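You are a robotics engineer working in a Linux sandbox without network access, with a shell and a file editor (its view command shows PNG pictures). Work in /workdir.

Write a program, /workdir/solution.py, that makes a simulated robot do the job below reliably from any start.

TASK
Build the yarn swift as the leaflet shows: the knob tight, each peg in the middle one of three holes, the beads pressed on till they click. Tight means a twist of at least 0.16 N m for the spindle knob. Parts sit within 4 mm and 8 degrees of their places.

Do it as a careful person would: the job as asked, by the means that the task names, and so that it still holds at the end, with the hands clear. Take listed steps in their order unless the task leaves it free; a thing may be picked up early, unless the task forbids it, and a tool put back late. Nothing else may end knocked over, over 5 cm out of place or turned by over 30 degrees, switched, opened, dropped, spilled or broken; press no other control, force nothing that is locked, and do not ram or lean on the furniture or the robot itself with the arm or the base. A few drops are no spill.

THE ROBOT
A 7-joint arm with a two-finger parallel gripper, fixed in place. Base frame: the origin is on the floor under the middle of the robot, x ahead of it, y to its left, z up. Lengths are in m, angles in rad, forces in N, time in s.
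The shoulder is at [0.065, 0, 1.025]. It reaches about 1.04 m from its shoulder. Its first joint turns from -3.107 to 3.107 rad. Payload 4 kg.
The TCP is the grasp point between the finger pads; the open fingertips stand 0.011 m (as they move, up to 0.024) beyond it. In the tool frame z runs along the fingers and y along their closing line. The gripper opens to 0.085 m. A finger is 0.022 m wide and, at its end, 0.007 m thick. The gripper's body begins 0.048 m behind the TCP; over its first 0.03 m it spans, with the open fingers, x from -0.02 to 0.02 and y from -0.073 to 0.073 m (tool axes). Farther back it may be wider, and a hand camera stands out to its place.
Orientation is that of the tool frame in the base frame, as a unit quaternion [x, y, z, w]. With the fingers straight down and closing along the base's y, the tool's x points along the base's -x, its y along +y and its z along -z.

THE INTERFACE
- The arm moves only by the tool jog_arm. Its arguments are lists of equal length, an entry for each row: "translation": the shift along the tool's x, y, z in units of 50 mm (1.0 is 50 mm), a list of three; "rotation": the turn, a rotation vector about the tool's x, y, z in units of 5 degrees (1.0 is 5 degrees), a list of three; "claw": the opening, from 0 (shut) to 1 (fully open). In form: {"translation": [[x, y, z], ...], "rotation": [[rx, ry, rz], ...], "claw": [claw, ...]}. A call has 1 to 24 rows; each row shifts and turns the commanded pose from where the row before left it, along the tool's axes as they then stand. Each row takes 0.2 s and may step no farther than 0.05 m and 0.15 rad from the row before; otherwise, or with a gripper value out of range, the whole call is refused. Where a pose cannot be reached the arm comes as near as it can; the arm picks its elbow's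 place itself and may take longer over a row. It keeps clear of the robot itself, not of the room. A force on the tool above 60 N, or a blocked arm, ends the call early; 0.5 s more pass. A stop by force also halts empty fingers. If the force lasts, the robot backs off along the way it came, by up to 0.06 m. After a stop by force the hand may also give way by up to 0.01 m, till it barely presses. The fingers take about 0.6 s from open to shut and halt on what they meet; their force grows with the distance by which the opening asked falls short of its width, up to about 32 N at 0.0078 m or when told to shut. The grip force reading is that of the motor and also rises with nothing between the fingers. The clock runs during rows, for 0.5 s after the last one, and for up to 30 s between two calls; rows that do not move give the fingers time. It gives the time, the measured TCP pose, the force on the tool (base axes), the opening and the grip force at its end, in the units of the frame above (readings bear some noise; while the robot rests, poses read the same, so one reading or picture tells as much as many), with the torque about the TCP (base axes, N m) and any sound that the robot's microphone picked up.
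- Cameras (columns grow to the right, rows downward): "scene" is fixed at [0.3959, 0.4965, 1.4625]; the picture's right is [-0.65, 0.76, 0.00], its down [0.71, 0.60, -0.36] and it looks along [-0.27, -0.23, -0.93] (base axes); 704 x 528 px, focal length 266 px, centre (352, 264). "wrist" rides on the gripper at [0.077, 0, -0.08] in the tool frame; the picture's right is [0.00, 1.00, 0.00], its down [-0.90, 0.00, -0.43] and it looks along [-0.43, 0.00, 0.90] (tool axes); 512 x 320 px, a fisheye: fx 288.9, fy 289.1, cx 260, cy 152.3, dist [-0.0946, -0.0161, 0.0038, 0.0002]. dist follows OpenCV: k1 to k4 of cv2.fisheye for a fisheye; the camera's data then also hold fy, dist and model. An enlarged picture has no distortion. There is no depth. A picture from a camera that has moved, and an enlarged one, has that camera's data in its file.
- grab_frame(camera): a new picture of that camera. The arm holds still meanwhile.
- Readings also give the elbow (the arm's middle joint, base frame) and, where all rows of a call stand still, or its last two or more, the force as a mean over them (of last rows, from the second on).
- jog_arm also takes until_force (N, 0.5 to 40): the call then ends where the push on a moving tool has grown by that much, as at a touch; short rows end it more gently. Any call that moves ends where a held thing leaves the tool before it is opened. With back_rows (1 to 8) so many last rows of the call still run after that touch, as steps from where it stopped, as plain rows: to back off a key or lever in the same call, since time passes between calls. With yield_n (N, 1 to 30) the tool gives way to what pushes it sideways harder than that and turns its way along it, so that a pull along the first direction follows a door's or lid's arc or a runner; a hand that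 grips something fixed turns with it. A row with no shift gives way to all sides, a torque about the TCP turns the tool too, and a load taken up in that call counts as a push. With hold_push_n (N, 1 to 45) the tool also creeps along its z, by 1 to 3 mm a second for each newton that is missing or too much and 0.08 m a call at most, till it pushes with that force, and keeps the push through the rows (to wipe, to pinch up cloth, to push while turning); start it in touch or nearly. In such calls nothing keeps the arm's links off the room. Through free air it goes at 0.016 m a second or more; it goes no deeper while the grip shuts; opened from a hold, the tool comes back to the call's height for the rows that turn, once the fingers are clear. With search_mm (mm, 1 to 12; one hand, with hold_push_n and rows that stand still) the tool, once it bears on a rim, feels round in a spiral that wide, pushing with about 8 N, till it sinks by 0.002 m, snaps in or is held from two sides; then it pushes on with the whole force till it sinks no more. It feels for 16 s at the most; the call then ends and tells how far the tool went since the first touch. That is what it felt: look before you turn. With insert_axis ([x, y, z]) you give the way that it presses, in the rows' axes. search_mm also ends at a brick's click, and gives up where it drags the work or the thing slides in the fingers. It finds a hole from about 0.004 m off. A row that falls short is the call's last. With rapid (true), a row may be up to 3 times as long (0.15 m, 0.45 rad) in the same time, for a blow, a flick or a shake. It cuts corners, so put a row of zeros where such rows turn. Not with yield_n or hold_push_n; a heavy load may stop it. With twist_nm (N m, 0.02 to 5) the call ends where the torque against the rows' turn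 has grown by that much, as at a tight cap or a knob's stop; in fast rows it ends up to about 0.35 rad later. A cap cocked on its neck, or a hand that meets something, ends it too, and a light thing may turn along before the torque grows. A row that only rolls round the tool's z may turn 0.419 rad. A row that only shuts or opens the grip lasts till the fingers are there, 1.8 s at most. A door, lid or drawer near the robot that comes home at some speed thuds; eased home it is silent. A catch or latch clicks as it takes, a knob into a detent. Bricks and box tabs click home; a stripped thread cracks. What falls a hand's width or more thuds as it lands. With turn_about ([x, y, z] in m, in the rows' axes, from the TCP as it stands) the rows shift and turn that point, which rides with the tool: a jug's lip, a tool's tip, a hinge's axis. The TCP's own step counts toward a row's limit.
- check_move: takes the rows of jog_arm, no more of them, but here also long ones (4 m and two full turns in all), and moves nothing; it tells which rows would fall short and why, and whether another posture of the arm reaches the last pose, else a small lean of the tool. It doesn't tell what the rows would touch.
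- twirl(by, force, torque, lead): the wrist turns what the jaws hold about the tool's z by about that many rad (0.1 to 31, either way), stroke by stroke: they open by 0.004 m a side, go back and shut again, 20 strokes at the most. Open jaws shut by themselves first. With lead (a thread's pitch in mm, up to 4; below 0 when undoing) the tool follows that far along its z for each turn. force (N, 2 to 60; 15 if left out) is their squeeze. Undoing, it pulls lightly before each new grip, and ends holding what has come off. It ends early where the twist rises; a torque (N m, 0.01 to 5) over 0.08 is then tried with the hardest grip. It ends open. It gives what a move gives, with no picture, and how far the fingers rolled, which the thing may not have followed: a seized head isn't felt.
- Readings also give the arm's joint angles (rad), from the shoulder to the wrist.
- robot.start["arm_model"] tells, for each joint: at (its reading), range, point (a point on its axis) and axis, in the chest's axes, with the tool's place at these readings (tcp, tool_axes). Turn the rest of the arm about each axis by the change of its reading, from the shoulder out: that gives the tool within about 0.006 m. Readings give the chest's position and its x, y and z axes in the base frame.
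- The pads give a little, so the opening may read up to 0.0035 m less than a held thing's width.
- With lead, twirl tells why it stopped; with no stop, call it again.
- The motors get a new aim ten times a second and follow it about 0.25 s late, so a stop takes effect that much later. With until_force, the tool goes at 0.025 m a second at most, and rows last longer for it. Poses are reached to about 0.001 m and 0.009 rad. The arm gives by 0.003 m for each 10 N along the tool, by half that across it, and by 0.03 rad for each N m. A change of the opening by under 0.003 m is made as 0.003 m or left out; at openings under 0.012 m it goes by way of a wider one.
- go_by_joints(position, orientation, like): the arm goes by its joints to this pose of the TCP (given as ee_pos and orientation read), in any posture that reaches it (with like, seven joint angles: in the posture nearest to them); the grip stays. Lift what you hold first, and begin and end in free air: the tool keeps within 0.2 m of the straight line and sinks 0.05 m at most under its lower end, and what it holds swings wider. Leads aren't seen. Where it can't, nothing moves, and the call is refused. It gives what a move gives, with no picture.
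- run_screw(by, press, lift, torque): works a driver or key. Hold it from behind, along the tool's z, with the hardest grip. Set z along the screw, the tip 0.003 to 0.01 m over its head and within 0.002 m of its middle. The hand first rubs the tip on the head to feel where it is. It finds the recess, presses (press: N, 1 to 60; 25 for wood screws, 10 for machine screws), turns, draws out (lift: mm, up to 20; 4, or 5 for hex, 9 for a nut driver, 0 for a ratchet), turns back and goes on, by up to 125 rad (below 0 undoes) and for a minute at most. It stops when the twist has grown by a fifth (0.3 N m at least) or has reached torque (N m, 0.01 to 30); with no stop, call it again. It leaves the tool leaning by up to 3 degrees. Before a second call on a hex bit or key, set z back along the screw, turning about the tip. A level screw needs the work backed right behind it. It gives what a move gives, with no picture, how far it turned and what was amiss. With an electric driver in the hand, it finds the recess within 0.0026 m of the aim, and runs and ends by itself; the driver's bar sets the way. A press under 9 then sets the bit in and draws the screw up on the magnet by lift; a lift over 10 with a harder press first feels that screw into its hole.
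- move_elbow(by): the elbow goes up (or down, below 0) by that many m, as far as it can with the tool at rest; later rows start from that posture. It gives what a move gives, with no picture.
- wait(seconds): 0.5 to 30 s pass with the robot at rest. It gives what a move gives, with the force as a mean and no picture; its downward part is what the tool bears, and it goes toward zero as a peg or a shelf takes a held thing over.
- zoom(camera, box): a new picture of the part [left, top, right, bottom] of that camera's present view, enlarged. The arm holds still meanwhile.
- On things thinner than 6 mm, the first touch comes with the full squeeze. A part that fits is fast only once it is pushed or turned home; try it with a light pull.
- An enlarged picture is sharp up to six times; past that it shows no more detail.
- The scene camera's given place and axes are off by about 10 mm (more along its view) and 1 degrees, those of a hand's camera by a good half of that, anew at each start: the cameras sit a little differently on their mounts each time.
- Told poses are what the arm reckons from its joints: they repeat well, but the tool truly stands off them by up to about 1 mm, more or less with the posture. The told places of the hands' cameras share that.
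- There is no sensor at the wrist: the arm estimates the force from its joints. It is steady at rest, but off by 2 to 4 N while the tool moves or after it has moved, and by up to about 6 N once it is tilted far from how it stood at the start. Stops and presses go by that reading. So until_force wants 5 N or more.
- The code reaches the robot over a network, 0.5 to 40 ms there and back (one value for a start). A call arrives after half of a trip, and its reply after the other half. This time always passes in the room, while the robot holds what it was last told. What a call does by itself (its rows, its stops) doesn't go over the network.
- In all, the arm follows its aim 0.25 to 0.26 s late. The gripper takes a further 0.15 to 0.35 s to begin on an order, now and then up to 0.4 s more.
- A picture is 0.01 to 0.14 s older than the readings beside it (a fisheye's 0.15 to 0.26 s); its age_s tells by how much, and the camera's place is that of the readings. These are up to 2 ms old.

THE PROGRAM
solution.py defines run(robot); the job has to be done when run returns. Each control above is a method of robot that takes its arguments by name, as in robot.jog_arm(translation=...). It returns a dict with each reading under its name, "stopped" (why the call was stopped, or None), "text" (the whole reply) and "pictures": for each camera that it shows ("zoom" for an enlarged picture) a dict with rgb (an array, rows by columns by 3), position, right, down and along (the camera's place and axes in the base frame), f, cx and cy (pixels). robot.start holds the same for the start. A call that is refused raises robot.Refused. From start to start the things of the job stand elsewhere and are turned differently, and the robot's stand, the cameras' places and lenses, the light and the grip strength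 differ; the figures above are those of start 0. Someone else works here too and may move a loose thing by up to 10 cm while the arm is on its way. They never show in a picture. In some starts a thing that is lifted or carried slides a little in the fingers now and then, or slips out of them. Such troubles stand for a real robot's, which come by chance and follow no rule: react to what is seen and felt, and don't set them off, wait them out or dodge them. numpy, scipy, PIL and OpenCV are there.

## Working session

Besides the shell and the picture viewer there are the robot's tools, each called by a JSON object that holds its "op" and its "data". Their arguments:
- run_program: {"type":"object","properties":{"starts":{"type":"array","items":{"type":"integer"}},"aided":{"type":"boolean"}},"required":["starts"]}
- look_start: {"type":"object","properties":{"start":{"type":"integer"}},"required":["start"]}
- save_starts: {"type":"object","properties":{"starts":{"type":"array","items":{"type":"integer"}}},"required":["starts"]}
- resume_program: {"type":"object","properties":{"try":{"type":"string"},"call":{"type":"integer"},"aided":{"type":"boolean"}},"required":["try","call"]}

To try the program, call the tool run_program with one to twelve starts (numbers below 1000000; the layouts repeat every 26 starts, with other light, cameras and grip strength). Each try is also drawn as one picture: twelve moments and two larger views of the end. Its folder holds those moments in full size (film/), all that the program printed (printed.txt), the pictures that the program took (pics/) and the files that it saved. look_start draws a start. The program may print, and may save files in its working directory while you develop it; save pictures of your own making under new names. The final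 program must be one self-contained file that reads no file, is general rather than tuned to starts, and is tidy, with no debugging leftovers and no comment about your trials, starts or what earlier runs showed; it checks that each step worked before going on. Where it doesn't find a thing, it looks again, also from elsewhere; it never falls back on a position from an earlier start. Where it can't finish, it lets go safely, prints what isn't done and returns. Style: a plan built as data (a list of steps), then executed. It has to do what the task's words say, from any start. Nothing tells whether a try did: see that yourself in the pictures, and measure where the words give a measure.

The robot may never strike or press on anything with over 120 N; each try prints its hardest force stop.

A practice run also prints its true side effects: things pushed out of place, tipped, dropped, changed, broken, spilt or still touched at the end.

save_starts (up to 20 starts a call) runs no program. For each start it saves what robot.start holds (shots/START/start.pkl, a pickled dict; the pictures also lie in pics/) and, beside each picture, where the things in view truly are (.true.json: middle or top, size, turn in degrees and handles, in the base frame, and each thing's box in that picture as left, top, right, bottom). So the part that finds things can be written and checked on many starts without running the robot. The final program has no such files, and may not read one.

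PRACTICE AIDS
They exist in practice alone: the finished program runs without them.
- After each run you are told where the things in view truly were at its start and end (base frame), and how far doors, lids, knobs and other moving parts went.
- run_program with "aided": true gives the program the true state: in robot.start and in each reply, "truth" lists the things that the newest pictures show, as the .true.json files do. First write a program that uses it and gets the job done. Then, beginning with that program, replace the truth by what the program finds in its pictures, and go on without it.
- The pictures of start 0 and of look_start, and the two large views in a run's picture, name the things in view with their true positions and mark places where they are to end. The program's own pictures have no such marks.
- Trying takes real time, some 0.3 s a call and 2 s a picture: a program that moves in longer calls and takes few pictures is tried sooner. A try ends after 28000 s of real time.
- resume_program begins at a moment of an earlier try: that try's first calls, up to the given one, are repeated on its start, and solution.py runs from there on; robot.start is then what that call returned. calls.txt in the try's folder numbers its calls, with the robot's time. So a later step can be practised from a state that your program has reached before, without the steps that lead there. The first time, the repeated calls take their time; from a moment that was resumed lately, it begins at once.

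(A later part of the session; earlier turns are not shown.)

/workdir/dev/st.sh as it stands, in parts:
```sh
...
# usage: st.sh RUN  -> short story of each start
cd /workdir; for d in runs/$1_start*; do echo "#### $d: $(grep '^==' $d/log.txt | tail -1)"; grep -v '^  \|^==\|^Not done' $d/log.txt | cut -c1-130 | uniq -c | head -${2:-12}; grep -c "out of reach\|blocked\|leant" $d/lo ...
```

{"op": "run_program", "data": {"starts": [2,3,4,5,7,8,9,10], "aided": true}}

```text
start 2: the program ran to its end; ended at 1291 s after 970 calls; force stops 0; side effects: none; picture: runs/035_start2/film.png
truly, at the start (base frame, m): swift base middle [0.56, 0.428, 0.794], turned -52.0 degrees; ball bearing middle [0.79, 0.265, 0.745], turned -112.0 degrees; thrust washer middle [0.549, 0.128, 0.744], turned 176.0 degrees; brass collar middle [0.742, 0.03, 0.746], turned 85.0 degrees; pale arm middle [0.409, 0.397, 0.751], turned -47.0 degrees; dark arm middle [0.329, 0.379, 0.751], turned -50.0 degrees; yarn peg middle [0.663, 0.15, 0.795], turned 133.0 degrees; yarn rest disc middle [0.293, 0.777, 0.745], turned -23.0 degrees; yarn peg middle [0.699, 0.184, 0.795], turned 133.0 degrees; yarn rest disc middle [0.168, 0.729, 0.745], turned 98.0 degrees; yarn peg middle [0.697, 0.113, 0.795], turned 133.0 degrees; yarn rest disc middle [0.249, 0.586, 0.745], turned -120.0 degrees; yarn peg middle [0.734, 0.148, 0.795], turned 133.0 degrees; yarn rest disc middle [0.42, 0.635, 0.745], turned -18.0 degrees; spindle knob middle [0.611, 0.216, 0.749], turned 113.0 degrees; peg bead middle [0.462, 0.544, 0.75], turned 32.0 degrees
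truly, at the end (base frame, m): swift base middle [0.56, 0.428, 0.794], turned -52.0 degrees; brass collar middle [0.561, 0.428, 0.83], turned 106.0 degrees; pale arm middle [0.561, 0.429, 0.813], turned 175.0 degrees; dark arm middle [0.561, 0.429, 0.813], turned -95.0 degrees; yarn peg middle [0.701, 0.416, 0.857], turned 112.0 degrees; yarn rest disc middle [0.548, 0.289, 0.829], turned -104.0 degrees; yarn peg middle [0.421, 0.443, 0.857], turned -157.0 degrees; yarn rest disc middle [0.572, 0.57, 0.829], turned 108.0 degrees; yarn peg middle [0.572, 0.569, 0.857], turned -157.0 degrees; yarn rest disc middle [0.701, 0.416, 0.829], turned 174.0 degrees; yarn peg middle [0.549, 0.289, 0.857], turned 113.0 degrees; yarn rest disc middle [0.421, 0.443, 0.829], turned 8.0 degrees; spindle knob middle [0.56, 0.428, 0.846], turned 133.0 degrees; peg bead middle [0.462, 0.544, 0.75], turned 32.0 degrees; peg bead middle [0.374, 0.574, 0.75], turned 23.0 degrees; peg bead middle [0.701, 0.415, 0.911], turned -113.0 degrees
bead 1 pressed till it clicks: the swift isn't where it was
bead 1 pressed till it clicks: the swift isn't where it was
bead 1 pressed till it clicks: the swift isn't where it was
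bead 1 pressed till it clicks: the swift isn't where it was
bead 1 pressed till it clicks: the swift isn't where it was
bead 1 pressed till it clicks: the swift isn't where it was
bead 1 pressed till it clicks: the swift isn't where it was
bead 1 pressed till it clicks: the swift isn't where it was

start 3: the program ran to its end; ended at 1529 s after 948 calls; force stops 0; side effects: none; picture: runs/035_start3/film.png
truly, at the start (base frame, m): swift base middle [0.565, 0.261, 0.794], turned -53.0 degrees; ball bearing middle [0.811, 0.08, 0.745], turned -50.0 degrees; thrust washer middle [0.759, 0.139, 0.744], turned 20.0 degrees; brass collar middle [0.805, -0.022, 0.746], turned 142.0 degrees; pale arm middle [0.484, 0.159, 0.751], turned -46.0 degrees; dark arm middle [0.453, 0.101, 0.751], turned -45.0 degrees; yarn peg middle [0.665, -0.049, 0.795], turned 100.0 degrees; yarn rest disc middle [0.358, 0.423, 0.745], turned 128.0 degrees; yarn peg middle [0.714, -0.04, 0.795], turned 100.0 degrees; yarn rest disc middle [0.444, 0.33, 0.745], turned 177.0 degrees; yarn peg middle [0.674, -0.098, 0.795], turned 100.0 degrees; yarn rest disc middle [0.178, 0.4, 0.745], turned 134.0 degrees; yarn peg middle [0.723, -0.09, 0.795], turned 100.0 degrees; yarn rest disc middle [0.275, 0.372, 0.745], turned 111.0 degrees; spindle knob middle [0.627, 0.109, 0.749], turned 80.0 degrees; peg bead middle [0.503, 0.37, 0.75], turned -96.0 degrees
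truly, at the end (base frame, m): swift base middle [0.558, 0.252, 0.794], turned -53.0 degrees; brass collar middle [0.558, 0.252, 0.83], turned -146.0 degrees; pale arm middle [0.558, 0.252, 0.813], turned -3.0 degrees; dark arm middle [0.558, 0.252, 0.813], turned 87.0 degrees; yarn peg middle [0.698, 0.245, 0.857], turned 113.0 degrees; yarn rest disc middle [0.698, 0.246, 0.829], turned 80.0 degrees; yarn peg middle [0.418, 0.259, 0.857], turned 113.0 degrees; yarn rest disc middle [0.55, 0.114, 0.829], turned -140.0 degrees; yarn peg middle [0.566, 0.392, 0.857], turned 111.0 degrees; yarn rest disc middle [0.418, 0.259, 0.829], turned 25.0 degrees; yarn peg middle [0.55, 0.113, 0.857], turned 112.0 degrees; yarn rest disc middle [0.566, 0.392, 0.829], turned 78.0 degrees; spindle knob middle [0.558, 0.252, 0.846], turned 82.0 degrees; peg bead middle [0.55, 0.113, 0.909], turned -114.0 degrees; peg bead middle [0.418, 0.259, 0.909], turned -7.0 degrees; peg bead middle [0.566, 0.392, 0.909], turned -61.0 degrees
ball bearing on the spindle: the ball bearing doesn't go on
ball bearing on the spindle: the ball bearing doesn't go on
dark arm across it, notch down: the part slipped out of the fingers
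The yarn swift is built.

start 4: the program ran to its end; ended at 283 s after 345 calls; force stops 0; side effects: none; picture: runs/035_start4/film.png
truly, at the start (base frame, m): swift base middle [0.517, 0.55, 0.794], turned 38.0 degrees; ball bearing middle [0.675, 0.048, 0.745], turned 83.0 degrees; thrust washer middle [0.645, 0.423, 0.744], turned -6.0 degrees; brass collar middle [0.578, 0.363, 0.746], turned 10.0 degrees; pale arm middle [0.424, 0.414, 0.751], turned -46.0 degrees; dark arm middle [0.361, 0.365, 0.751], turned -51.0 degrees; yarn peg middle [0.573, 0.146, 0.795], turned 152.0 degrees; yarn rest disc middle [0.197, 0.557, 0.745], turned -109.0 degrees; yarn peg middle [0.596, 0.19, 0.795], turned 152.0 degrees; yarn rest disc middle [0.069, 0.8, 0.745], turned -29.0 degrees; yarn peg middle [0.616, 0.122, 0.795], turned 152.0 degrees; yarn rest disc middle [0.322, 0.639, 0.745], turned -107.0 degrees; yarn peg middle [0.64, 0.166, 0.795], turned 152.0 degrees; yarn rest disc middle [0.415, 0.688, 0.745], turned 166.0 degrees; spindle knob middle [0.717, 0.32, 0.749], turned 150.0 degrees; peg bead middle [0.377, 0.605, 0.75], turned -36.0 degrees
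truly, at the end (base frame, m): swift base middle [0.517, 0.55, 0.794], turned 38.0 degrees; ball bearing middle [0.675, 0.048, 0.745], turned 83.0 degrees; thrust washer middle [0.645, 0.423, 0.744], turned -6.0 degrees; brass collar middle [0.578, 0.363, 0.746], turned 10.0 degrees; pale arm middle [0.424, 0.414, 0.751], turned -46.0 degrees; dark arm middle [0.361, 0.365, 0.751], turned -51.0 degrees; yarn peg middle [0.573, 0.146, 0.795], turned 152.0 degrees; yarn rest disc middle [0.197, 0.557, 0.745], turned -109.0 degrees; yarn peg middle [0.596, 0.19, 0.795], turned 152.0 degrees; yarn rest disc middle [0.069, 0.8, 0.745], turned -29.0 degrees; yarn peg middle [0.616, 0.122, 0.795], turned 152.0 degrees; yarn rest disc middle [0.322, 0.639, 0.745], turned -107.0 degrees; yarn peg middle [0.64, 0.166, 0.795], turned 152.0 degrees; yarn rest disc middle [0.415, 0.688, 0.745], turned 166.0 degrees; spindle knob middle [0.717, 0.32, 0.749], turned 150.0 degrees; peg bead middle [0.377, 0.605, 0.75], turned -36.0 degrees
calibrate the hand camera: the hand doesn't get to its place
calibrate the hand camera: the hand doesn't get to its place
calibrate the hand camera: the hand doesn't get to its place
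calibrate the hand camera: the hand doesn't get to its place
calibrate the hand camera: the hand doesn't get to its place
calibrate the hand camera: the hand doesn't get to its place
calibrate the hand camera: the hand doesn't get to its place
calibrate the hand camera: the hand doesn't get to its place

start 5: the program ran to its end; ended at 242 s after 270 calls; force stops 0; side effects: none; picture: runs/035_start5/film.png
truly, at the start (base frame, m): swift base middle [0.51, 0.534, 0.794], turned -38.0 degrees; ball bearing middle [0.674, -0.004, 0.745], turned -46.0 degrees; thrust washer middle [0.646, 0.362, 0.744], turned -140.0 degrees; brass collar middle [0.4, 0.376, 0.746], turned -79.0 degrees; pale arm middle [0.38, 0.291, 0.751], turned -46.0 degrees; dark arm middle [0.267, 0.281, 0.751], turned -47.0 degrees; yarn peg middle [0.626, 0.109, 0.795], turned 165.0 degrees; yarn rest disc middle [0.057, 0.69, 0.745], turned 163.0 degrees; yarn peg middle [0.639, 0.157, 0.795], turned 165.0 degrees; yarn rest disc middle [0.032, 0.577, 0.745], turned 176.0 degrees; yarn peg middle [0.675, 0.096, 0.795], turned 165.0 degrees; yarn rest disc middle [0.195, 0.742, 0.745], turned -173.0 degrees; yarn peg middle [0.688, 0.144, 0.795], turned 165.0 degrees; yarn rest disc middle [0.353, 0.506, 0.745], turned -141.0 degrees; spindle knob middle [0.591, 0.399, 0.749], turned 32.0 degrees; peg bead middle [0.471, 0.41, 0.75], turned 5.0 degrees
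truly, at the end (base frame, m): swift base middle [0.51, 0.534, 0.794], turned -38.0 degrees; ball bearing middle [0.674, -0.004, 0.745], turned -46.0 degrees; thrust washer middle [0.646, 0.362, 0.744], turned -140.0 degrees; brass collar middle [0.4, 0.376, 0.746], turned -79.0 degrees; pale arm middle [0.38, 0.291, 0.751], turned -46.0 degrees; dark arm middle [0.267, 0.281, 0.751], turned -47.0 degrees; yarn peg middle [0.626, 0.109, 0.795], turned 165.0 degrees; yarn rest disc middle [0.057, 0.69, 0.745], turned 163.0 degrees; yarn peg middle [0.639, 0.157, 0.795], turned 165.0 degrees; yarn rest disc middle [0.032, 0.577, 0.745], turned 176.0 degrees; yarn peg middle [0.675, 0.096, 0.795], turned 165.0 degrees; yarn rest disc middle [0.195, 0.742, 0.745], turned -173.0 degrees; yarn peg middle [0.688, 0.144, 0.795], turned 165.0 degrees; yarn rest disc middle [0.353, 0.506, 0.745], turned -141.0 degrees; spindle knob middle [0.591, 0.399, 0.749], turned 32.0 degrees; peg bead middle [0.471, 0.41, 0.75], turned 5.0 degrees
calibrate the hand camera: the hand doesn't get to its place
calibrate the hand camera: the hand doesn't get to its place
calibrate the hand camera: the hand doesn't get to its place
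calibrate the hand camera: the hand doesn't get to its place
calibrate the hand camera: the hand doesn't get to its place
calibrate the hand camera: the hand doesn't get to its place
calibrate the hand camera: the hand doesn't get to its place
calibrate the hand camera: the hand doesn't get to its place

start 7: the program ran to its end; ended at 1465 s after 965 calls; force stops 0; side effects: none; picture: runs/035_start7/film.png
truly, at the start (base frame, m): swift base middle [0.426, 0.441, 0.794], turned 138.0 degrees; ball bearing middle [0.58, 0.309, 0.745], turned 54.0 degrees; thrust washer middle [0.753, 0.094, 0.744], turned 95.0 degrees; brass collar middle [0.495, 0.346, 0.746], turned -138.0 degrees; pale arm middle [0.249, 0.435, 0.751], turned -49.0 degrees; dark arm middle [0.26, 0.308, 0.751], turned -46.0 degrees; yarn peg middle [0.463, 0.098, 0.795], turned 148.0 degrees; yarn rest disc middle [0.212, 0.66, 0.745], turned 92.0 degrees; yarn peg middle [0.49, 0.141, 0.795], turned 148.0 degrees; yarn rest disc middle [0.315, 0.612, 0.745], turned 127.0 degrees; yarn peg middle [0.506, 0.072, 0.795], turned 148.0 degrees; yarn rest disc middle [0.015, 0.579, 0.745], turned -168.0 degrees; yarn peg middle [0.532, 0.114, 0.795], turned 148.0 degrees; yarn rest disc middle [0.064, 0.636, 0.745], turned 136.0 degrees; spindle knob middle [0.655, 0.255, 0.749], turned 33.0 degrees; peg bead middle [0.349, 0.534, 0.75], turned 115.0 degrees
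truly, at the end (base frame, m): swift base middle [0.418, 0.432, 0.794], turned 138.0 degrees; brass collar middle [0.418, 0.432, 0.83], turned 168.0 degrees; pale arm middle [0.418, 0.432, 0.813], turned 169.0 degrees; dark arm middle [0.418, 0.432, 0.813], turned -101.0 degrees; yarn peg middle [0.555, 0.406, 0.857], turned -130.0 degrees; yarn rest disc middle [0.392, 0.295, 0.829], turned 96.0 degrees; yarn peg middle [0.281, 0.458, 0.857], turned -145.0 degrees; yarn rest disc middle [0.281, 0.459, 0.829], turned 146.0 degrees; yarn peg middle [0.444, 0.569, 0.857], turned -133.0 degrees; yarn rest disc middle [0.555, 0.405, 0.829], turned -178.0 degrees; yarn peg middle [0.392, 0.295, 0.857], turned -130.0 degrees; yarn rest disc middle [0.444, 0.57, 0.829], turned 141.0 degrees; spindle knob middle [0.418, 0.432, 0.846], turned -118.0 degrees; peg bead middle [0.392, 0.295, 0.909], turned -135.0 degrees; peg bead middle [0.444, 0.569, 0.909], turned 65.0 degrees; peg bead middle [0.555, 0.406, 0.909], turned 69.0 degrees
bead 4 on its peg: the swift isn't where it was
The yarn swift is built.

start 8: the program ran to its end; ended at 1561 s after 1069 calls; force stops 0; side effects: none; picture: runs/035_start8/film.png
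truly, at the start (base frame, m): swift base middle [0.386, 0.553, 0.794], turned -124.0 degrees; ball bearing middle [0.408, 0.291, 0.745], turned -7.0 degrees; thrust washer middle [0.639, -0.057, 0.744], turned 167.0 degrees; brass collar middle [0.447, 0.117, 0.746], turned -123.0 degrees; pale arm middle [0.609, 0.283, 0.751], turned -34.0 degrees; dark arm middle [0.209, 0.263, 0.751], turned -48.0 degrees; yarn peg middle [0.485, 0.049, 0.795], turned 129.0 degrees; yarn rest disc middle [0.199, 0.478, 0.745], turned -121.0 degrees; yarn peg middle [0.524, 0.08, 0.795], turned 129.0 degrees; yarn rest disc middle [0.109, 0.524, 0.745], turned -99.0 degrees; yarn peg middle [0.517, 0.01, 0.795], turned 129.0 degrees; yarn rest disc middle [0.141, 0.61, 0.745], turned 38.0 degrees; yarn peg middle [0.556, 0.041, 0.795], turned 129.0 degrees; yarn rest disc middle [0.028, 0.592, 0.745], turned 135.0 degrees; spindle knob middle [0.337, 0.257, 0.749], turned 76.0 degrees; peg bead middle [0.288, 0.405, 0.75], turned 69.0 degrees
truly, at the end (base frame, m): swift base middle [0.375, 0.54, 0.794], turned -125.0 degrees; brass collar middle [0.375, 0.54, 0.83], turned -39.0 degrees; pale arm middle [0.375, 0.541, 0.813], turned 0.0 degrees; dark arm middle [0.375, 0.54, 0.813], turned -90.0 degrees; yarn peg middle [0.515, 0.54, 0.857], turned -143.0 degrees; yarn rest disc middle [0.514, 0.54, 0.829], turned -91.0 degrees; yarn peg middle [0.376, 0.681, 0.858], turned -135.0 degrees; yarn rest disc middle [0.376, 0.682, 0.829], turned -84.0 degrees; yarn peg middle [0.235, 0.542, 0.858], turned -140.0 degrees; yarn rest disc middle [0.374, 0.402, 0.829], turned 112.0 degrees; yarn peg middle [0.374, 0.401, 0.857], turned -141.0 degrees; yarn rest disc middle [0.235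, 0.542, 0.829], turned 134.0 degrees; spindle knob middle [0.375, 0.54, 0.846], turned 116.0 degrees; peg bead middle [0.515, 0.54, 0.91], turned 99.0 degrees; peg bead middle [0.234, 0.648, 0.75], turned -22.0 degrees; peg bead middle [0.294, 0.693, 0.75], turned -59.0 degrees
bead 1 pressed till it clicks: the swift isn't where it was
bead 1 pressed till it clicks: the swift isn't where it was
bead 1 pressed till it clicks: the swift isn't where it was
bead 1 pressed till it clicks: the swift isn't where it was
bead 1 pressed till it clicks: the swift isn't where it was
bead 1 pressed till it clicks: the swift isn't where it was
bead 1 pressed till it clicks: the swift isn't where it was
bead 1 pressed till it clicks: the swift isn't where it was

start 9: the program ran to its end; ended at 1511 s after 1068 calls; force stops 0; side effects: none; picture: runs/035_start9/film.png
truly, at the start (base frame, m): swift base middle [0.355, 0.51, 0.794], turned 24.0 degrees; ball bearing middle [0.643, 0.162, 0.745], turned -27.0 degrees; thrust washer middle [0.567, 0.031, 0.744], turned -84.0 degrees; brass collar middle [0.619, 0.443, 0.746], turned -14.0 degrees; pale arm middle [0.269, 0.385, 0.751], turned -44.0 degrees; dark arm middle [0.23, 0.309, 0.751], turned -45.0 degrees; yarn peg middle [0.435, 0.198, 0.795], turned 138.0 degrees; yarn rest disc middle [0.14, 0.788, 0.745], turned 150.0 degrees; yarn peg middle [0.468, 0.235, 0.795], turned 138.0 degrees; yarn rest disc middle [0.209, 0.693, 0.745], turned -36.0 degrees; yarn peg middle [0.472, 0.165, 0.795], turned 138.0 degrees; yarn rest disc middle [-0.041, 0.761, 0.745], turned -156.0 degrees; yarn peg middle [0.505, 0.202, 0.795], turned 138.0 degrees; yarn rest disc middle [0.088, 0.551, 0.745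], turned -38.0 degrees; spindle knob middle [0.603, 0.231, 0.749], turned -143.0 degrees; peg bead middle [0.398, 0.327, 0.75], turned 76.0 degrees
truly, at the end (base frame, m): swift base middle [0.354, 0.509, 0.794], turned 23.0 degrees; thrust washer middle [0.354, 0.509, 0.797], turned -38.0 degrees; brass collar middle [0.354, 0.509, 0.83], turned 17.0 degrees; pale arm middle [0.354, 0.509, 0.813], turned -164.0 degrees; dark arm middle [0.354, 0.509, 0.813], turned -73.0 degrees; yarn peg middle [0.488, 0.549, 0.857], turned 131.0 degrees; yarn rest disc middle [0.22, 0.47, 0.829], turned 166.0 degrees; yarn peg middle [0.22, 0.47, 0.857], turned -119.0 degrees; yarn rest disc middle [0.313, 0.643, 0.829], turned -4.0 degrees; yarn peg middle [0.314, 0.643, 0.857], turned -129.0 degrees; yarn rest disc middle [0.394, 0.375, 0.829], turned 116.0 degrees; yarn peg middle [0.394, 0.375, 0.857], turned 141.0 degrees; yarn rest disc middle [0.488, 0.549, 0.829], turned -96.0 degrees; spindle knob middle [0.354, 0.509, 0.846], turned -102.0 degrees; peg bead middle [0.488, 0.549, 0.909], turned 47.0 degrees; peg bead middle [0.221, 0.566, 0.75], turned 123.0 degrees
bead 3 pressed till it clicks: the swift isn't where it was
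bead 3 pressed till it clicks: the swift isn't where it was
bead 3 pressed till it clicks: the swift isn't where it was
bead 3 pressed till it clicks: the swift isn't where it was
bead 3 pressed till it clicks: the swift isn't where it was
bead 3 pressed till it clicks: the swift isn't where it was
bead 3 pressed till it clicks: the swift isn't where it was
bead 3 pressed till it clicks: the swift isn't where it was

start 10: the program ran to its end; ended at 309 s after 368 calls; force stops 0; side effects: none; picture: runs/035_start10/film.png
truly, at the start (base frame, m): swift base middle [0.344, 0.568, 0.794], turned -40.0 degrees; ball bearing middle [0.463, 0.102, 0.745], turned 147.0 degrees; thrust washer middle [0.488, 0.319, 0.744], turned 173.0 degrees; brass collar middle [0.531, 0.443, 0.746], turned -122.0 degrees; pale arm middle [0.251, 0.424, 0.751], turned -39.0 degrees; dark arm middle [0.139, 0.406, 0.751], turned -47.0 degrees; yarn peg middle [0.492, 0.177, 0.795], turned 149.0 degrees; yarn rest disc middle [0.105, 0.678, 0.745], turned -54.0 degrees; yarn peg middle [0.518, 0.22, 0.795], turned 149.0 degrees; yarn rest disc middle [0.005, 0.645, 0.745], turned -40.0 degrees; yarn peg middle [0.535, 0.151, 0.795], turned 149.0 degrees; yarn rest disc middle [0.212, 0.614, 0.745], turned 41.0 degrees; yarn peg middle [0.561, 0.194, 0.795], turned 149.0 degrees; yarn rest disc middle [-0.104, 0.657, 0.745], turned 150.0 degrees; spindle knob middle [0.414, 0.366, 0.749], turned 26.0 degrees; peg bead middle [0.397, 0.441, 0.75], turned 141.0 degrees
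truly, at the end (base frame, m): swift base middle [0.344, 0.568, 0.794], turned -40.0 degrees; ball bearing middle [0.463, 0.102, 0.745], turned 147.0 degrees; thrust washer middle [0.488, 0.319, 0.744], turned 173.0 degrees; brass collar middle [0.531, 0.443, 0.746], turned -122.0 degrees; pale arm middle [0.251, 0.424, 0.751], turned -39.0 degrees; dark arm middle [0.139, 0.406, 0.751], turned -47.0 degrees; yarn peg middle [0.492, 0.177, 0.795], turned 149.0 degrees; yarn rest disc middle [0.105, 0.678, 0.745], turned -54.0 degrees; yarn peg middle [0.518, 0.22, 0.795], turned 149.0 degrees; yarn rest disc middle [0.005, 0.645, 0.745], turned -40.0 degrees; yarn peg middle [0.535, 0.151, 0.795], turned 149.0 degrees; yarn rest disc middle [0.212, 0.614, 0.745], turned 41.0 degrees; yarn peg middle [0.561, 0.194, 0.795], turned 149.0 degrees; yarn rest disc middle [-0.104, 0.657, 0.745], turned 150.0 degrees; spindle knob middle [0.414, 0.366, 0.749], turned 26.0 degrees; peg bead middle [0.397, 0.441, 0.75], turned 141.0 degrees
calibrate the hand camera: the hand doesn't get to its place
calibrate the hand camera: the hand doesn't get to its place
calibrate the hand camera: the hand doesn't get to its place
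calibrate the hand camera: the hand doesn't get to its place
calibrate the hand camera: the hand doesn't get to its place
calibrate the hand camera: the hand doesn't get to its place
calibrate the hand camera: the hand doesn't get to its place
calibrate the hand camera: the hand doesn't get to its place
```

```bash
cd /workdir; for s in 4 5 10; do echo "## $s"; grep -n -B14 -m1 "doesn't get to its place" runs/035_start$s/log.txt | cut -c1-200; done
```

```text
## 4
173-   v38 yarn rest disc q1.00 n80 at [195.26 550.75 -11.6 ] d [-6.71 -8.87 -5.27] rot [0. 0. 0.]
174-   v38 yarn rest disc q1.00 n80 at [195.26 550.75 -11.61] d [-6.71 -8.87  6.73] rot [0. 0. 0.]
175-   t123.3 [195.1 555.3  76.6] F [-0.3  1.1  0.5] w85.1 el [ -29  335 1263] q [ 1.9  1.   1.   1.5  2.2 -1.  -2.7]  
176-   t124.3 [189.2 551.3  76.9] F [ 0.6  0.9 -0.2] w85.1 el [ -47  323 1271] q [ 1.9  0.9  1.   1.6  2.3 -0.9 -2.9]  
177-   t125.6 [184.9 549.   76.2] F [-0.7  1.9  1.3] w85.1 el [ -50  315 1282] q [ 1.9  0.9  0.9  1.6  2.3 -0.8 -3.1]  {'out of reach, approached as far as the arm can': "row 2 (row 2: the arm would m
178-   t126.3 [185.1 549.3  76.7] F [-0.7  1.9  1.3] w85.1 el [ -48  315 1282] q [ 1.9  0.9  0.9  1.6  2.3 -0.8 -3.1]  {'out of reach, approached as far as the arm can': "row 1 (row 1: the arm would m
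179-   t127.0 [185.1 549.3  76.7] F [-0.6  1.9  1.4] w85.1 el [ -48  315 1282] q [ 1.9  0.9  0.9  1.6  2.3 -0.8 -3.1]  {'out of reach, approached as far as the arm can': "row 1 (row 1: the arm would m
180-   t127.8 [185.2 549.2  76.7] F [-0.7  1.7  1.4] w85.1 el [ -48  315 1282] q [ 1.9  0.9  0.9  1.6  2.3 -0.8 -3.1]  {'out of reach, approached as far as the arm can': "row 1 (row 1: the arm would m
181-   t128.5 [185.1 549.2  76.6] F [-0.6  1.9  1.3] w85.1 el [ -48  315 1282] q [ 1.9  0.9  0.9  1.6  2.3 -0.8 -3.1]  {'out of reach, approached as far as the arm can': "row 1 (row 1: the arm would m
182-   t129.2 [185.1 549.2  76.7] F [-0.6  1.9  1.3] w85.1 el [ -48  315 1282] q [ 1.9  0.9  0.9  1.6  2.3 -0.8 -3.1]  {'out of reach, approached as far as the arm can': "row 1 (row 1: the arm would m
183-   t129.9 [185.1 549.3  76.7] F [-0.7  1.9  1.3] w85.1 el [ -48  315 1282] q [ 1.9  0.9  0.9  1.6  2.3 -0.8 -3.1]  {'out of reach, approached as far as the arm can': "row 1 (row 1: the arm would m
184-   t130.6 [185.1 549.2  76.7] F [-0.7  2.   1.1] w85.1 el [ -48  315 1282] q [ 1.9  0.9  0.9  1.6  2.3 -0.8 -3.1]  {'out of reach, approached as far as the arm can': "row 1 (row 1: the arm would m
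185-   t131.3 [185.2 549.2  76.7] F [-0.6  1.8  1.2] w85.1 el [ -48  315 1282] q [ 1.9  0.9  0.9  1.6  2.3 -0.8 -3.1]  {'out of reach, approached as far as the arm can': "row 1 (row 1: the arm would m
186-   t132.1 [185.1 549.2  76.7] F [-0.8  1.9  1.2] w85.1 el [ -48  315 1282] q [ 1.9  0.9  0.9  1.6  2.3 -0.8 -3.1]  {'out of reach, approached as far as the arm can': "row 1 (row 1: the arm would m
187:calibrate the hand camera: the hand doesn't get to its place
## 5
156-   v32 yarn rest disc q1.00 n80 at [343.93 503.12   2.21] d [-17.54   1.53   6.37] rot [0. 0. 0.]
157-   t118.7 [346.7 510.7  75.9] F [ 0.9 -0.4  1. ] w85.1 el [ 114  328 1283] q [ 1.4  0.9  0.7  1.4  2.5 -1.  -2.8]  
158-   t119.8 [339.9 508.1  76.5] F [-0.2  0.3  1.1] w85.1 el [  76  335 1279] q [ 1.5  0.9  0.8  1.5  2.4 -0.9 -2.9]  
159-   t120.8 [333.  506.4  77. ] F [ 1.3 -0.8  0.7] w85.1 el [  33  344 1265] q [ 1.7  0.9  1.   1.6  2.2 -0.9 -3. ]  
160-   t121.9 [325.6 502.8  77.7] F [-0.1 -0.6  1.4] w85.1 el [ -42  377 1181] q [ 1.9  1.2  1.4  1.6  1.9 -1.1 -3.1]  
161-   t122.7 [324.4 503.   77.5] F [ 0.1 -1.   1.7] w85.1 el [ -55  389 1137] q [ 1.9  1.3  1.5  1.6  1.8 -1.2 -3.1]  {'out of reach, approached as far as the arm can': "row 1 (row 1: the arm would m
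162-   t123.5 [324.5 503.   77.5] F [ 0.7 -1.2  1.6] w85.1 el [ -56  390 1131] q [ 1.9  1.3  1.6  1.6  1.8 -1.3 -3.1]  {'out of reach, approached as far as the arm can': 'row 1 (row 1: joint 7 at its 
163-   t124.2 [324.3 503.2  77.6] F [ 0.6 -1.4  1.6] w85.1 el [ -56  390 1131] q [ 1.9  1.3  1.6  1.6  1.8 -1.3 -3.1]  {'out of reach, approached as far as the arm can': 'row 1 (row 1: joint 7 at its 
164-   t124.9 [324.3 503.2  77.6] F [ 0.6 -1.4  1.5] w85.1 el [ -56  390 1131] q [ 1.9  1.3  1.6  1.6  1.8 -1.3 -3.1]  {'out of reach, approached as far as the arm can': 'row 1 (row 1: joint 7 at its 
165-   t125.7 [324.3 503.2  77.6] F [ 0.7 -1.4  1.6] w85.1 el [ -56  390 1131] q [ 1.9  1.3  1.6  1.6  1.8 -1.3 -3.1]  {'out of reach, approached as far as the arm can': 'row 1 (row 1: joint 7 at its 
166-   t126.4 [324.3 503.2  77.6] F [ 0.7 -1.4  1.6] w85.1 el [ -56  390 1131] q [ 1.9  1.3  1.6  1.6  1.8 -1.3 -3.1]  {'out of reach, approached as far as the arm can': 'row 1 (row 1: joint 7 at its 
167-   t127.1 [324.3 503.2  77.6] F [ 0.6 -1.4  1.5] w85.1 el [ -56  390 1131] q [ 1.9  1.3  1.6  1.6  1.8 -1.3 -3.1]  {'out of reach, approached as far as the arm can': 'row 1 (row 1: joint 7 at its 
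168-   t127.9 [324.3 503.2  77.6] F [ 0.6 -1.4  1.6] w85.1 el [ -56  390 1131] q [ 1.9  1.3  1.6  1.6  1.8 -1.3 -3.1]  {'out of reach, approached as far as the arm can': 'row 1 (row 1: joint 7 at its 
169-   t128.6 [324.3 503.2  77.6] F [ 0.6 -1.4  1.5] w85.1 el [ -56  390 1131] q [ 1.9  1.3  1.6  1.6  1.8 -1.3 -3.1]  {'out of reach, approached as far as the arm can': 'row 1 (row 1: joint 7 at its 
170:calibrate the hand camera: the hand doesn't get to its place
## 10
127-   v26 yarn rest disc q1.00 n80 at [208.75 612.02  -0.23] d [-8.47  0.37 -5.96] rot [0. 0. 0.]
128-   v26 yarn rest disc q1.00 n80 at [208.75 612.02  -0.24] d [-8.47  0.37  6.04] rot [0. 0. 0.]
129-   t108.5 [202.5 620.   77.1] F [-0.6 -0.1  0.2] w85.0 el [  41  346 1262] q [ 1.6  1.   0.6  1.2  2.6 -1.  -3. ]  
130-   t109.4 [196.6 615.4  76.4] F [-0.5 -0.8 -0.8] w85.0 el [ -14  348 1248] q [ 1.8  1.   0.9  1.3  2.4 -1.  -3.1]  
131-   t110.4 [193.8 612.7  76.7] F [-0.8 -1.6 -0.6] w85.0 el [ -54  353 1223] q [ 1.9  1.1  1.1  1.4  2.2 -1.  -3.1]  {'out of reach, approached as far as the arm can': "row 2 (row 2: the arm would m
132-   t111.1 [193.6 612.8  77. ] F [-0.6 -1.4 -0.7] w85.0 el [ -53  353 1224] q [ 1.9  1.1  1.1  1.4  2.2 -1.  -3.1]  {'out of reach, approached as far as the arm can': "row 1 (row 1: the arm would m
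133-   t111.8 [193.6 612.8  77. ] F [-0.8 -1.5 -0.9] w85.0 el [ -53  353 1224] q [ 1.9  1.1  1.1  1.4  2.2 -1.  -3.1]  {'out of reach, approached as far as the arm can': "row 1 (row 1: the arm would m
134-   t112.6 [193.7 612.8  77. ] F [-0.9 -1.4 -0.7] w85.0 el [ -53  353 1224] q [ 1.9  1.1  1.1  1.4  2.2 -1.  -3.1]  {'out of reach, approached as far as the arm can': "row 1 (row 1: the arm would m
135-   t113.3 [193.6 612.8  77. ] F [-0.5 -1.4 -0.7] w85.0 el [ -53  353 1224] q [ 1.9  1.1  1.1  1.4  2.2 -1.  -3.1]  {'out of reach, approached as far as the arm can': "row 1 (row 1: the arm would m
136-   t114.0 [193.7 612.8  77. ] F [-0.6 -1.5 -0.8] w85.0 el [ -53  353 1224] q [ 1.9  1.1  1.1  1.4  2.2 -1.  -3.1]  {'out of reach, approached as far as the arm can': "row 1 (row 1: the arm would m
137-   t114.8 [193.7 612.8  77. ] F [-0.8 -1.6 -0.8] w85.0 el [ -53  353 1224] q [ 1.9  1.1  1.1  1.4  2.2 -1.  -3.1]  {'out of reach, approached as far as the arm can': "row 1 (row 1: the arm would m
138-   t115.5 [193.6 612.8  77. ] F [-0.8 -1.7 -0.6] w85.0 el [ -53  353 1224] q [ 1.9  1.1  1.1  1.4  2.2 -1.  -3.1]  {'out of reach, approached as far as the arm can': "row 1 (row 1: the arm would m
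139-   t116.2 [193.7 612.8  77. ] F [-1.  -1.5 -0.7] w85.0 el [ -53  353 1224] q [ 1.9  1.1  1.1  1.4  2.2 -1.  -3.1]  {'out of reach, approached as far as the arm can': "row 1 (row 1: the arm would m
140-   t117.0 [193.7 612.8  77. ] F [-0.7 -1.5 -1. ] w85.0 el [ -53  353 1224] q [ 1.9  1.1  1.1  1.4  2.2 -1.  -3.1]  {'out of reach, approached as far as the arm can': "row 1 (row 1: the arm would m
141:calibrate the hand camera: the hand doesn't get to its place
```

```bash
cd /workdir; for s in 2 8 9; do echo "## $s"; grep -A12 -m1 "^== bead [0-9] pressed" runs/035_start$s/log.txt | sed 's/ el \[.*q \[[^]]*\]//' | cut -c1-150; done; grep -h DROP runs/035_start*/log.txt | awk '{print $2,$3,$(NF-8),$(NF-7),$(NF-6)}' | head -0; grep -h DROP runs/035_start*/log.txt | sed 's/ est .*\[/ [/' | sort | uniq -c
```

```text
## 2
== bead 1 pressed till it clicks  t=1123
   t1124.3 [696.6 415.6 239.6] F [-0.1 -0.5  1.1] w0.0  
   t1126.0 [698.1 415.9 236.5] F [ 0.4 -0.7  1. ] w0.0  
   t1127.0 [698.3 415.8 236.4] F [-0.2 -0.4  1. ] w0.0  
   v170 cross q0.70 n57 at [561.97 428.45  62.  ] d [-0.03 -0.98  0.  ] rot [0.   0.   0.42]
   t1128.1 [698.3 415.8 236.5] F [-0.2 -0.4  1. ] w0.0  
   v171 cross q0.73 n59 at [561.99 428.25  62.  ] d [ 0.02 -0.2   0.  ] rot [0.   0.   0.07]
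   t1129.2 [698.3 415.8 236.5] F [-0.3 -0.4  0.9] w0.0  
   v172 peg bead q0.00 n0 at [700.48 415.48 159.79] d [0. 0. 0.] rot [0. 0. 0.]
   t1132.5 [552.8 422.9 332.6] F [-0.6  1.  -0.1] w0.0  
   t1133.5 [553.  423.4 333.3] F [0.7 0.6 1. ] w0.0  
   v173 cross q0.71 n388 at [561.18 429.14  62.  ] d [-0.81  0.89  0.  ] rot [ 0.    0.   -0.29]
   t1134.6 [553.  423.4 333.2] F [0.7 0.5 1. ] w0.0  
## 8
== bead 1 pressed till it clicks  t=1223
   t1224.6 [513.5 535.7 236.4] F [ 1.9 -1.7  1. ] w0.0  
   t1226.0 [513.7 542.9 235.2] F [-1.3 -0.3  1.6] w0.0  
   t1227.0 [513.6 542.9 235.7] F [-1.3 -0.3  1.6] w0.0  
   v135 cross q0.73 n319 at [374.68 541.48  62.  ] d [0.32 0.19 0.  ] rot [ 0.    0.   -0.02]
   t1228.1 [513.6 542.8 235.5] F [-1.3 -0.2  1.6] w0.0  
   v136 peg bead q0.00 n0 at [514.07 540.47 159.79] d [0. 0. 0.] rot [0. 0. 0.]
   t1231.5 [373.5 543.  351.4] F [ 1.5 -1.2  1.7] w0.0  
   t1232.5 [373.7 543.  351.3] F [ 1.6 -1.   1.8] w0.0  
   v137 cross q0.73 n308 at [375.06 540.74  62.  ] d [ 0.38 -0.74  0.  ] rot [ 0.    0.   -0.01]
   t1233.7 [373.6 543.  351.3] F [ 1.5 -1.1  1.8] w0.0  
   v138 yarn peg q0.85 n100 at [375.63 681.75  68.62] d [-0.18  1.31  1.81] rot [1.27 0.17 0.  ]
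   t1234.9 [373.6 543.  351.3] F [ 1.6 -1.1  1.7] w0.0  
## 9
== bead 1 pressed till it clicks  t=1150
   t1151.5 [485.9 546.  235.5] F [ 0.  -0.9 -0.1] w0.0  
   t1152.6 [490.8 547.5 235.8] F [-0.6 -0.4 -0.2] w0.0  
   t1153.6 [490.9 547.5 236.1] F [-0.6 -0.5 -0.2] w0.0  
   v136 cross q0.53 n136 at [354.5  511.53  62.  ] d [ 0.5  -0.08  0.  ] rot [0.   0.   0.13]
   t1154.7 [490.9 547.5 236. ] F [-0.7 -0.5 -0.2] w0.0  
   v137 peg bead q0.88 n25 at [488.98 547.01 159.78] d [-0.55 -0.26  0.  ] rot [0. 0. 0.]
   t1156.2 [491.2 546.7 213.2] F [0.  1.1 1.8] w0.0  
   t1157.3 [490.5 548.5 209.1] F [-0.7  0.4  1.3] w0.0  
   t1158.4 [491.9 547.9 209.3] F [-1.6 -0.3  1.1] w0.0  
   t1159.6 [490.8 547.6 208.8] F [-1.1  0.   0.9] w0.0  
   t1160.7 [490.6 547.5 207.2] F [-0.5 -0.5  1.7] w0.0  
   t1161.9 [490.7 547.3 205.2] F [-0.1 -0.3  2.6] w0.0  
      9    DROP peg bead true z 0.75 tilt 0 [0, 0]
      1    DROP peg bead true z 0.907 tilt 2 [2, 1]
      1    DROP peg bead true z 0.909 tilt 0 [0, 2]
      1    DROP peg bead true z 0.909 tilt 1 [1, 0]
      1    DROP peg bead true z 0.911 tilt 0 [0, 0]
      1    DROP peg bead true z 0.911 tilt 4 [0, 0]
      1    DROP peg bead true z 0.912 tilt 1 [1, 1]
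      1    DROP yarn peg true z 0.856 tilt 0 [1, 0]
      1    DROP yarn peg true z 0.857 tilt 0 [0, 0]
      6    DROP yarn peg true z 0.858 tilt 0 [0, 0]
      2    DROP yarn peg true z 0.858 tilt 1 [0, 0]
      1    DROP yarn peg true z 0.859 tilt 0 [0, 0]
      7    DROP yarn peg true z 0.859 tilt 1 [0, 0]
      2    DROP yarn peg true z 0.86 tilt 0 [0, 0]
      1    DROP yarn rest disc true z 0.826 tilt 0 [1, 1]
      1    DROP yarn rest disc true z 0.827 tilt 0 [0, 1]
      1    DROP yarn rest disc true z 0.828 tilt 0 [0, 1]
      1    DROP yarn rest disc true z 0.828 tilt 0 [1, 0]
      1    DROP yarn rest disc true z 0.828 tilt 1 [0, 0]
      8    DROP yarn rest disc true z 0.829 tilt 0 [0, 0]
      4    DROP yarn rest disc true z 0.829 tilt 1 [0, 0]
      2    DROP yarn rest disc true z 0.83 tilt 0 [0, 0]
      1    DROP yarn rest disc true z 0.83 tilt 2 [0, 0]
```

```bash
cd /workdir; for s in 4 10; do echo "## $s"; grep -v "^   v" runs/035_start$s/log.txt | grep -B42 -m1 "out of reach" | sed 's/F \[[^]]*\]//' | cut -c1-110; done
```

```text
## 4
   t61.9 [585.9 311.6 269.3]  w85.1 el [ 267  -28 1389] q [-0.1  0.5 -0.9  1.8  1.1  0.5 -0.9]  
   t63.5 [585.9 311.6 269.3]  w85.1 el [ 267  -28 1389] q [-0.1  0.5 -0.9  1.8  1.1  0.5 -0.9]  
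   t64.9 [585.9 311.6 269.3]  w85.1 el [ 267  -28 1389] q [-0.1  0.5 -0.9  1.8  1.1  0.5 -0.9]  
   t66.0 [585.9 311.6 269.3]  w85.1 el [ 267  -28 1389] q [-0.1  0.5 -0.9  1.8  1.1  0.5 -0.9]  
   t67.1 [585.9 311.6 269.3]  w85.1 el [ 267  -28 1389] q [-0.1  0.5 -0.9  1.8  1.1  0.5 -0.9]  
   t69.4 [672.3   6.8 268.8]  w85.1 el [ 228 -135 1386] q [-0.6  0.6 -1.   1.8  1.1  0.5 -0.9]  
   t70.5 [672.2   7.3 269.1]  w85.1 el [ 228 -135 1386] q [-0.6  0.6 -1.   1.8  1.1  0.5 -0.9]  
   t71.6 [672.2   7.1 268.9]  w85.1 el [ 228 -135 1386] q [-0.6  0.6 -1.   1.8  1.1  0.5 -0.9]  
   t73.0 [672.2   7.1 269. ]  w85.1 el [ 228 -135 1386] q [-0.6  0.6 -1.   1.8  1.1  0.5 -0.9]  
   t78.0 [189.8 516.9 185. ]  w85.1 el [ 213  142 1390] q [ 0.8  0.5 -0.8  1.9  0.8  0.6 -0.7]  
   t79.0 [190.7 516.6 185.3]  w85.1 el [ 213  142 1391] q [ 0.8  0.5 -0.8  1.9  0.8  0.6 -0.7]  
   t82.5 [117.  513.1  75.2]  w85.1 el [ 220  234 1334] q [ 1.   0.8 -0.8  2.   1.5  0.6 -1.5]  
   t83.5 [117.1 513.4  75.6]  w85.1 el [ 220  234 1334] q [ 1.   0.8 -0.8  2.   1.5  0.6 -1.5]  
   t85.5 [116.8 513.1 149.4]  w85.1 el [ 212  182 1373] q [ 0.9  0.6 -0.9  2.   1.2  0.6 -1.2]  
   t87.4 [253.2 478.6 148.8]  w85.1 el [ 287  110 1360] q [ 0.5  0.7 -1.   2.   1.1  0.5 -0.8]  
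   t89.3 [252.6 479.2  75.1]  w85.1 el [ 315  155 1321] q [ 0.6  0.8 -0.9  2.   1.5  0.5 -1.2]  
   t90.3 [252.9 479.4  75.6]  w85.1 el [ 316  153 1321] q [ 0.6  0.8 -0.9  2.   1.5  0.5 -1.2]  
   t92.5 [231.  486.9  71.2]  w85.1 el [ 324  166 1307] q [ 0.6  0.8 -0.9  2.1  1.9  0.6 -1.6]  
   t94.2 [208.5 493.4  66.5]  w85.1 el [ 324  187 1294] q [ 0.6  0.9 -0.9  2.2  2.3  0.7 -1.9]  
   t95.6 [185.4 498.7  62.2]  w85.1 el [ 318  218 1275] q [ 0.7  0.9 -0.9  2.3  2.5  0.9 -2.2]  
   t96.7 [185.7 498.7  62.2]  w85.1 el [ 319  218 1275] q [ 0.7  0.9 -0.9  2.3  2.5  0.9 -2.2]  
   t99.4 [195.4 508.1  66.7]  w85.1 el [ 341  165 1289] q [ 0.6  0.9 -0.9  2.1  2.3  0.4 -1.6]  
   t101.6 [201.1 514.8  69.4]  w85.1 el [ 257  195 1342] q [ 0.8  0.7 -0.4  2.   2.  -0.1 -1.3]  
   t103.8 [211.1 522.9  73.7]  w85.1 el [ 202  237 1341] q [ 1.   0.7 -0.   1.8  2.4 -0.6 -1.4]  
   t105.3 [220.9 532.1  77.9]  w85.1 el [ 176  275 1322] q [ 1.2  0.8  0.2  1.5  2.5 -0.9 -1.3]  
   t106.3 [220.9 532.1  78.4]  w85.1 el [ 175  274 1322] q [ 1.2  0.8  0.2  1.5  2.5 -0.9 -1.3]  
   t109.4 [207.8 555.7  91.7]  w85.1 el [ 125  325 1283] q [ 1.4  0.9  0.3  1.2  2.8 -1.2 -0.6]  
   t110.4 [207.7 555.6  92.1]  w85.1 el [ 125  325 1284] q [ 1.4  0.9  0.3  1.2  2.8 -1.2 -0.6]  
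   t111.7 [207.4 555.8  90.7]  w85.1 el [ 107  330 1281] q [ 1.4  0.9  0.4  1.2  2.7 -1.2 -0.6]  
   t112.8 [206.  556.2  89.6]  w85.1 el [  98  328 1285] q [ 1.5  0.9  0.4  1.2  2.6 -1.2 -0.8]  
   t113.7 [206.4 556.8  88.4]  w85.1 el [  88  327 1288] q [ 1.5  0.9  0.5  1.3  2.6 -1.1 -1. ]  
   t114.7 [205.6 556.8  87.5]  w85.1 el [  77  326 1289] q [ 1.5  0.9  0.6  1.3  2.5 -1.1 -1.2]  
   t115.6 [204.4 556.9  84.4]  w85.1 el [  64  327 1289] q [ 1.6  0.9  0.6  1.4  2.5 -1.1 -1.3]  
   t116.5 [203.8 557.8  83.9]  w85.1 el [  51  328 1288] q [ 1.6  0.9  0.7  1.4  2.4 -1.1 -1.5]  
   t117.5 [203.1 558.9  82.1]  w85.1 el [  36  331 1283] q [ 1.7  0.9  0.7  1.4  2.4 -1.1 -1.7]  
   t118.4 [203.8 558.5  80.1]  w85.1 el [  23  334 1278] q [ 1.7  0.9  0.8  1.4  2.4 -1.1 -1.9]  
   t119.3 [201.7 558.9  78.9]  w85.1 el [  12  337 1271] q [ 1.7  0.9  0.8  1.4  2.3 -1.1 -2.1]  
   t120.2 [201.3 560.   77.2]  w85.1 el [  -1  342 1262] q [ 1.8  1.   0.9  1.4  2.3 -1.1 -2.3]  
   t121.2 [200.6 559.6  75.9]  w85.1 el [  -7  345 1257] q [ 1.8  1.   0.9  1.4  2.3 -1.1 -2.6]  
   t122.2 [200.8 559.7  76.4]  w85.1 el [  -7  343 1257] q [ 1.8  1.   0.9  1.4  2.3 -1.1 -2.6]  
   t123.3 [195.1 555.3  76.6]  w85.1 el [ -29  335 1263] q [ 1.9  1.   1.   1.5  2.2 -1.  -2.7]  
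   t124.3 [189.2 551.3  76.9]  w85.1 el [ -47  323 1271] q [ 1.9  0.9  1.   1.6  2.3 -0.9 -2.9]  
   t125.6 [184.9 549.   76.2]  w85.1 el [ -50  315 1282] q [ 1.9  0.9  0.9  1.6  2.3 -0.8 -3.1]  {'out of reac
## 10
   t44.7 [-14.2 608.7 269.6]  w85.0 el [ 173  182 1387] q [ 1.1  0.5 -0.9  1.8  1.1  0.5 -0.9]  
   t45.7 [-14.7 608.4 270. ]  w85.0 el [ 172  181 1387] q [ 1.1  0.5 -0.9  1.8  1.1  0.5 -0.9]  
   t46.8 [-14.7 608.4 269.9]  w85.0 el [ 172  181 1387] q [ 1.1  0.5 -0.9  1.8  1.1  0.5 -0.9]  
   t48.0 [-14.7 608.4 269.9]  w85.0 el [ 172  181 1387] q [ 1.1  0.5 -0.9  1.8  1.1  0.5 -0.9]  
   t50.1 [299.2 564.2 270.2]  w85.0 el [ 246  101 1388] q [ 0.5  0.5 -0.9  1.8  1.1  0.5 -0.9]  
   t51.2 [299.6 564.2 270.3]  w85.0 el [ 246  101 1388] q [ 0.5  0.5 -0.9  1.8  1.1  0.5 -0.9]  
   t53.4 [549.3 369.  269.4]  w85.0 el [ 269   -4 1390] q [ 0.   0.5 -0.9  1.8  1.1  0.5 -0.9]  
   t54.4 [549.2 369.1 269.4]  w85.0 el [ 270   -2 1390] q [ 0.   0.5 -0.9  1.8  1.1  0.5 -0.9]  
   t56.7 [668.2  74.7 269.6]  w85.0 el [ 240 -109 1388] q [-0.5  0.5 -0.9  1.8  1.1  0.5 -0.9]  
   t57.8 [668.   75.  269.9]  w85.0 el [ 240 -108 1388] q [-0.5  0.5 -0.9  1.8  1.1  0.5 -0.9]  
   t62.3 [198.3 580.9 185.6]  w85.0 el [ 213  188 1368] q [ 0.9  0.6 -0.7  1.7  0.7  0.6 -0.6]  
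   t63.3 [198.2 580.7 184.9]  w85.0 el [ 214  188 1367] q [ 0.9  0.6 -0.7  1.7  0.7  0.6 -0.6]  
   t66.3 [197.8 579.5  55.2]  w85.0 el [ 276  247 1288] q [ 0.9  0.9 -0.8  1.8  1.4  0.5 -1.1]  
   t67.3 [198.2 579.7  55.9]  w85.0 el [ 276  247 1288] q [ 0.9  0.9 -0.8  1.8  1.4  0.5 -1.1]  
   t68.7 [124.9 576.2  76.1]  w85.0 el [ 227  259 1309] q [ 1.   0.8 -0.8  1.8  1.4  0.6 -1.3]  
   t69.8 [125.1 576.3  75.7]  w85.0 el [ 229  260 1309] q [ 1.   0.8 -0.8  1.8  1.4  0.6 -1.3]  
   t71.5 [125.2 576.5 149.1]  w85.0 el [ 220  219 1346] q [ 1.   0.7 -0.8  1.8  1.1  0.7 -1. ]  
   t73.3 [261.8 544.2 149.1]  w85.0 el [ 295  157 1336] q [ 0.6  0.8 -0.9  1.7  1.   0.6 -0.7]  
   t74.9 [261.7 544.1  75.4]  w85.0 el [ 307  194 1304] q [ 0.7  0.9 -0.8  1.8  1.3  0.5 -0.9]  
   t75.9 [261.7 544.2  75.3]  w85.0 el [ 307  194 1304] q [ 0.7  0.9 -0.8  1.8  1.3  0.5 -0.9]  
   t78.2 [239.5 551.1  70.6]  w85.0 el [ 310  200 1296] q [ 0.7  0.9 -0.8  1.9  1.7  0.5 -1.4]  
   t80.0 [216.8 557.8  66.9]  w85.0 el [ 312  214 1285] q [ 0.7  0.9 -0.8  2.   2.1  0.6 -1.8]  
   t81.6 [193.7 562.9  62.7]  w85.0 el [ 310  234 1268] q [ 0.8  1.  -0.8  2.1  2.4  0.7 -2. ]  
   t82.6 [193.9 562.9  62.7]  w85.0 el [ 310  234 1268] q [ 0.8  1.  -0.8  2.1  2.4  0.7 -2. ]  
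   t85.3 [202.8 572.4  66.8]  w85.0 el [ 281  215 1310] q [ 0.8  0.8 -0.6  1.9  2.3  0.1 -1.7]  
   t87.7 [212.4 581.3  71.3]  w85.0 el [ 206  254 1326] q [ 1.1  0.8 -0.1  1.7  2.3 -0.4 -1.6]  
   t89.9 [228.  596.4  77.4]  w85.0 el [ 192  301 1287] q [ 1.2  0.9  0.1  1.3  2.6 -1.  -1.5]  
   t91.0 [228.  596.6  77.9]  w85.0 el [ 192  301 1287] q [ 1.2  0.9  0.1  1.3  2.6 -1.  -1.5]  
   t94.4 [214.5 619.5  92.5]  w85.0 el [ 129  362 1225] q [ 1.4  1.1  0.4  0.8  2.7 -1.4 -0.6]  
   t95.4 [214.1 618.9  91.9]  w85.0 el [ 129  362 1225] q [ 1.4  1.1  0.4  0.8  2.7 -1.4 -0.6]  
   t97.7 [212.5 620.   88.3]  w85.0 el [ 107  357 1242] q [ 1.5  1.   0.5  1.   2.6 -1.3 -1.1]  
   t98.7 [212.  621.1  86.4]  w85.0 el [  96  357 1243] q [ 1.5  1.   0.5  1.   2.6 -1.3 -1.3]  
   t99.6 [211.4 620.7  84.5]  w85.0 el [  86  357 1246] q [ 1.5  1.   0.6  1.1  2.5 -1.2 -1.5]  
   t100.5 [211.4 621.5  83.3]  w85.0 el [  74  357 1246] q [ 1.6  1.   0.6  1.1  2.5 -1.2 -1.7]  
   t101.5 [210.8 622.5  82.4]  w85.0 el [  61  359 1244] q [ 1.6  1.   0.7  1.1  2.4 -1.2 -1.9]  
   t102.4 [210.8 622.3  79.5]  w85.0 el [  48  361 1239] q [ 1.6  1.   0.7  1.1  2.4 -1.2 -2.1]  
   t103.4 [209.5 623.6  78.9]  w85.0 el [  38  363 1234] q [ 1.6  1.   0.8  1.1  2.4 -1.2 -2.3]  
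   t104.3 [209.4 624.1  77.2]  w85.0 el [  29  368 1227] q [ 1.7  1.1  0.8  1.1  2.4 -1.2 -2.5]  
   t106.3 [208.9 624.5  75.8]  w85.0 el [  82  351 1256] q [ 1.5  1.   0.4  1.1  2.7 -1.1 -2.9]  
   t107.3 [208.5 624.4  75.7]  w85.0 el [  82  350 1256] q [ 1.5  1.   0.4  1.1  2.7 -1.1 -2.9]  
   t108.5 [202.5 620.   77.1]  w85.0 el [  41  346 1262] q [ 1.6  1.   0.6  1.2  2.6 -1.  -3. ]  
   t109.4 [196.6 615.4  76.4]  w85.0 el [ -14  348 1248] q [ 1.8  1.   0.9  1.3  2.4 -1.  -3.1]  
   t110.4 [193.8 612.7  76.7]  w85.0 el [ -54  353 1223] q [ 1.9  1.1  1.1  1.4  2.2 -1.  -3.1]  {'out of reac
```

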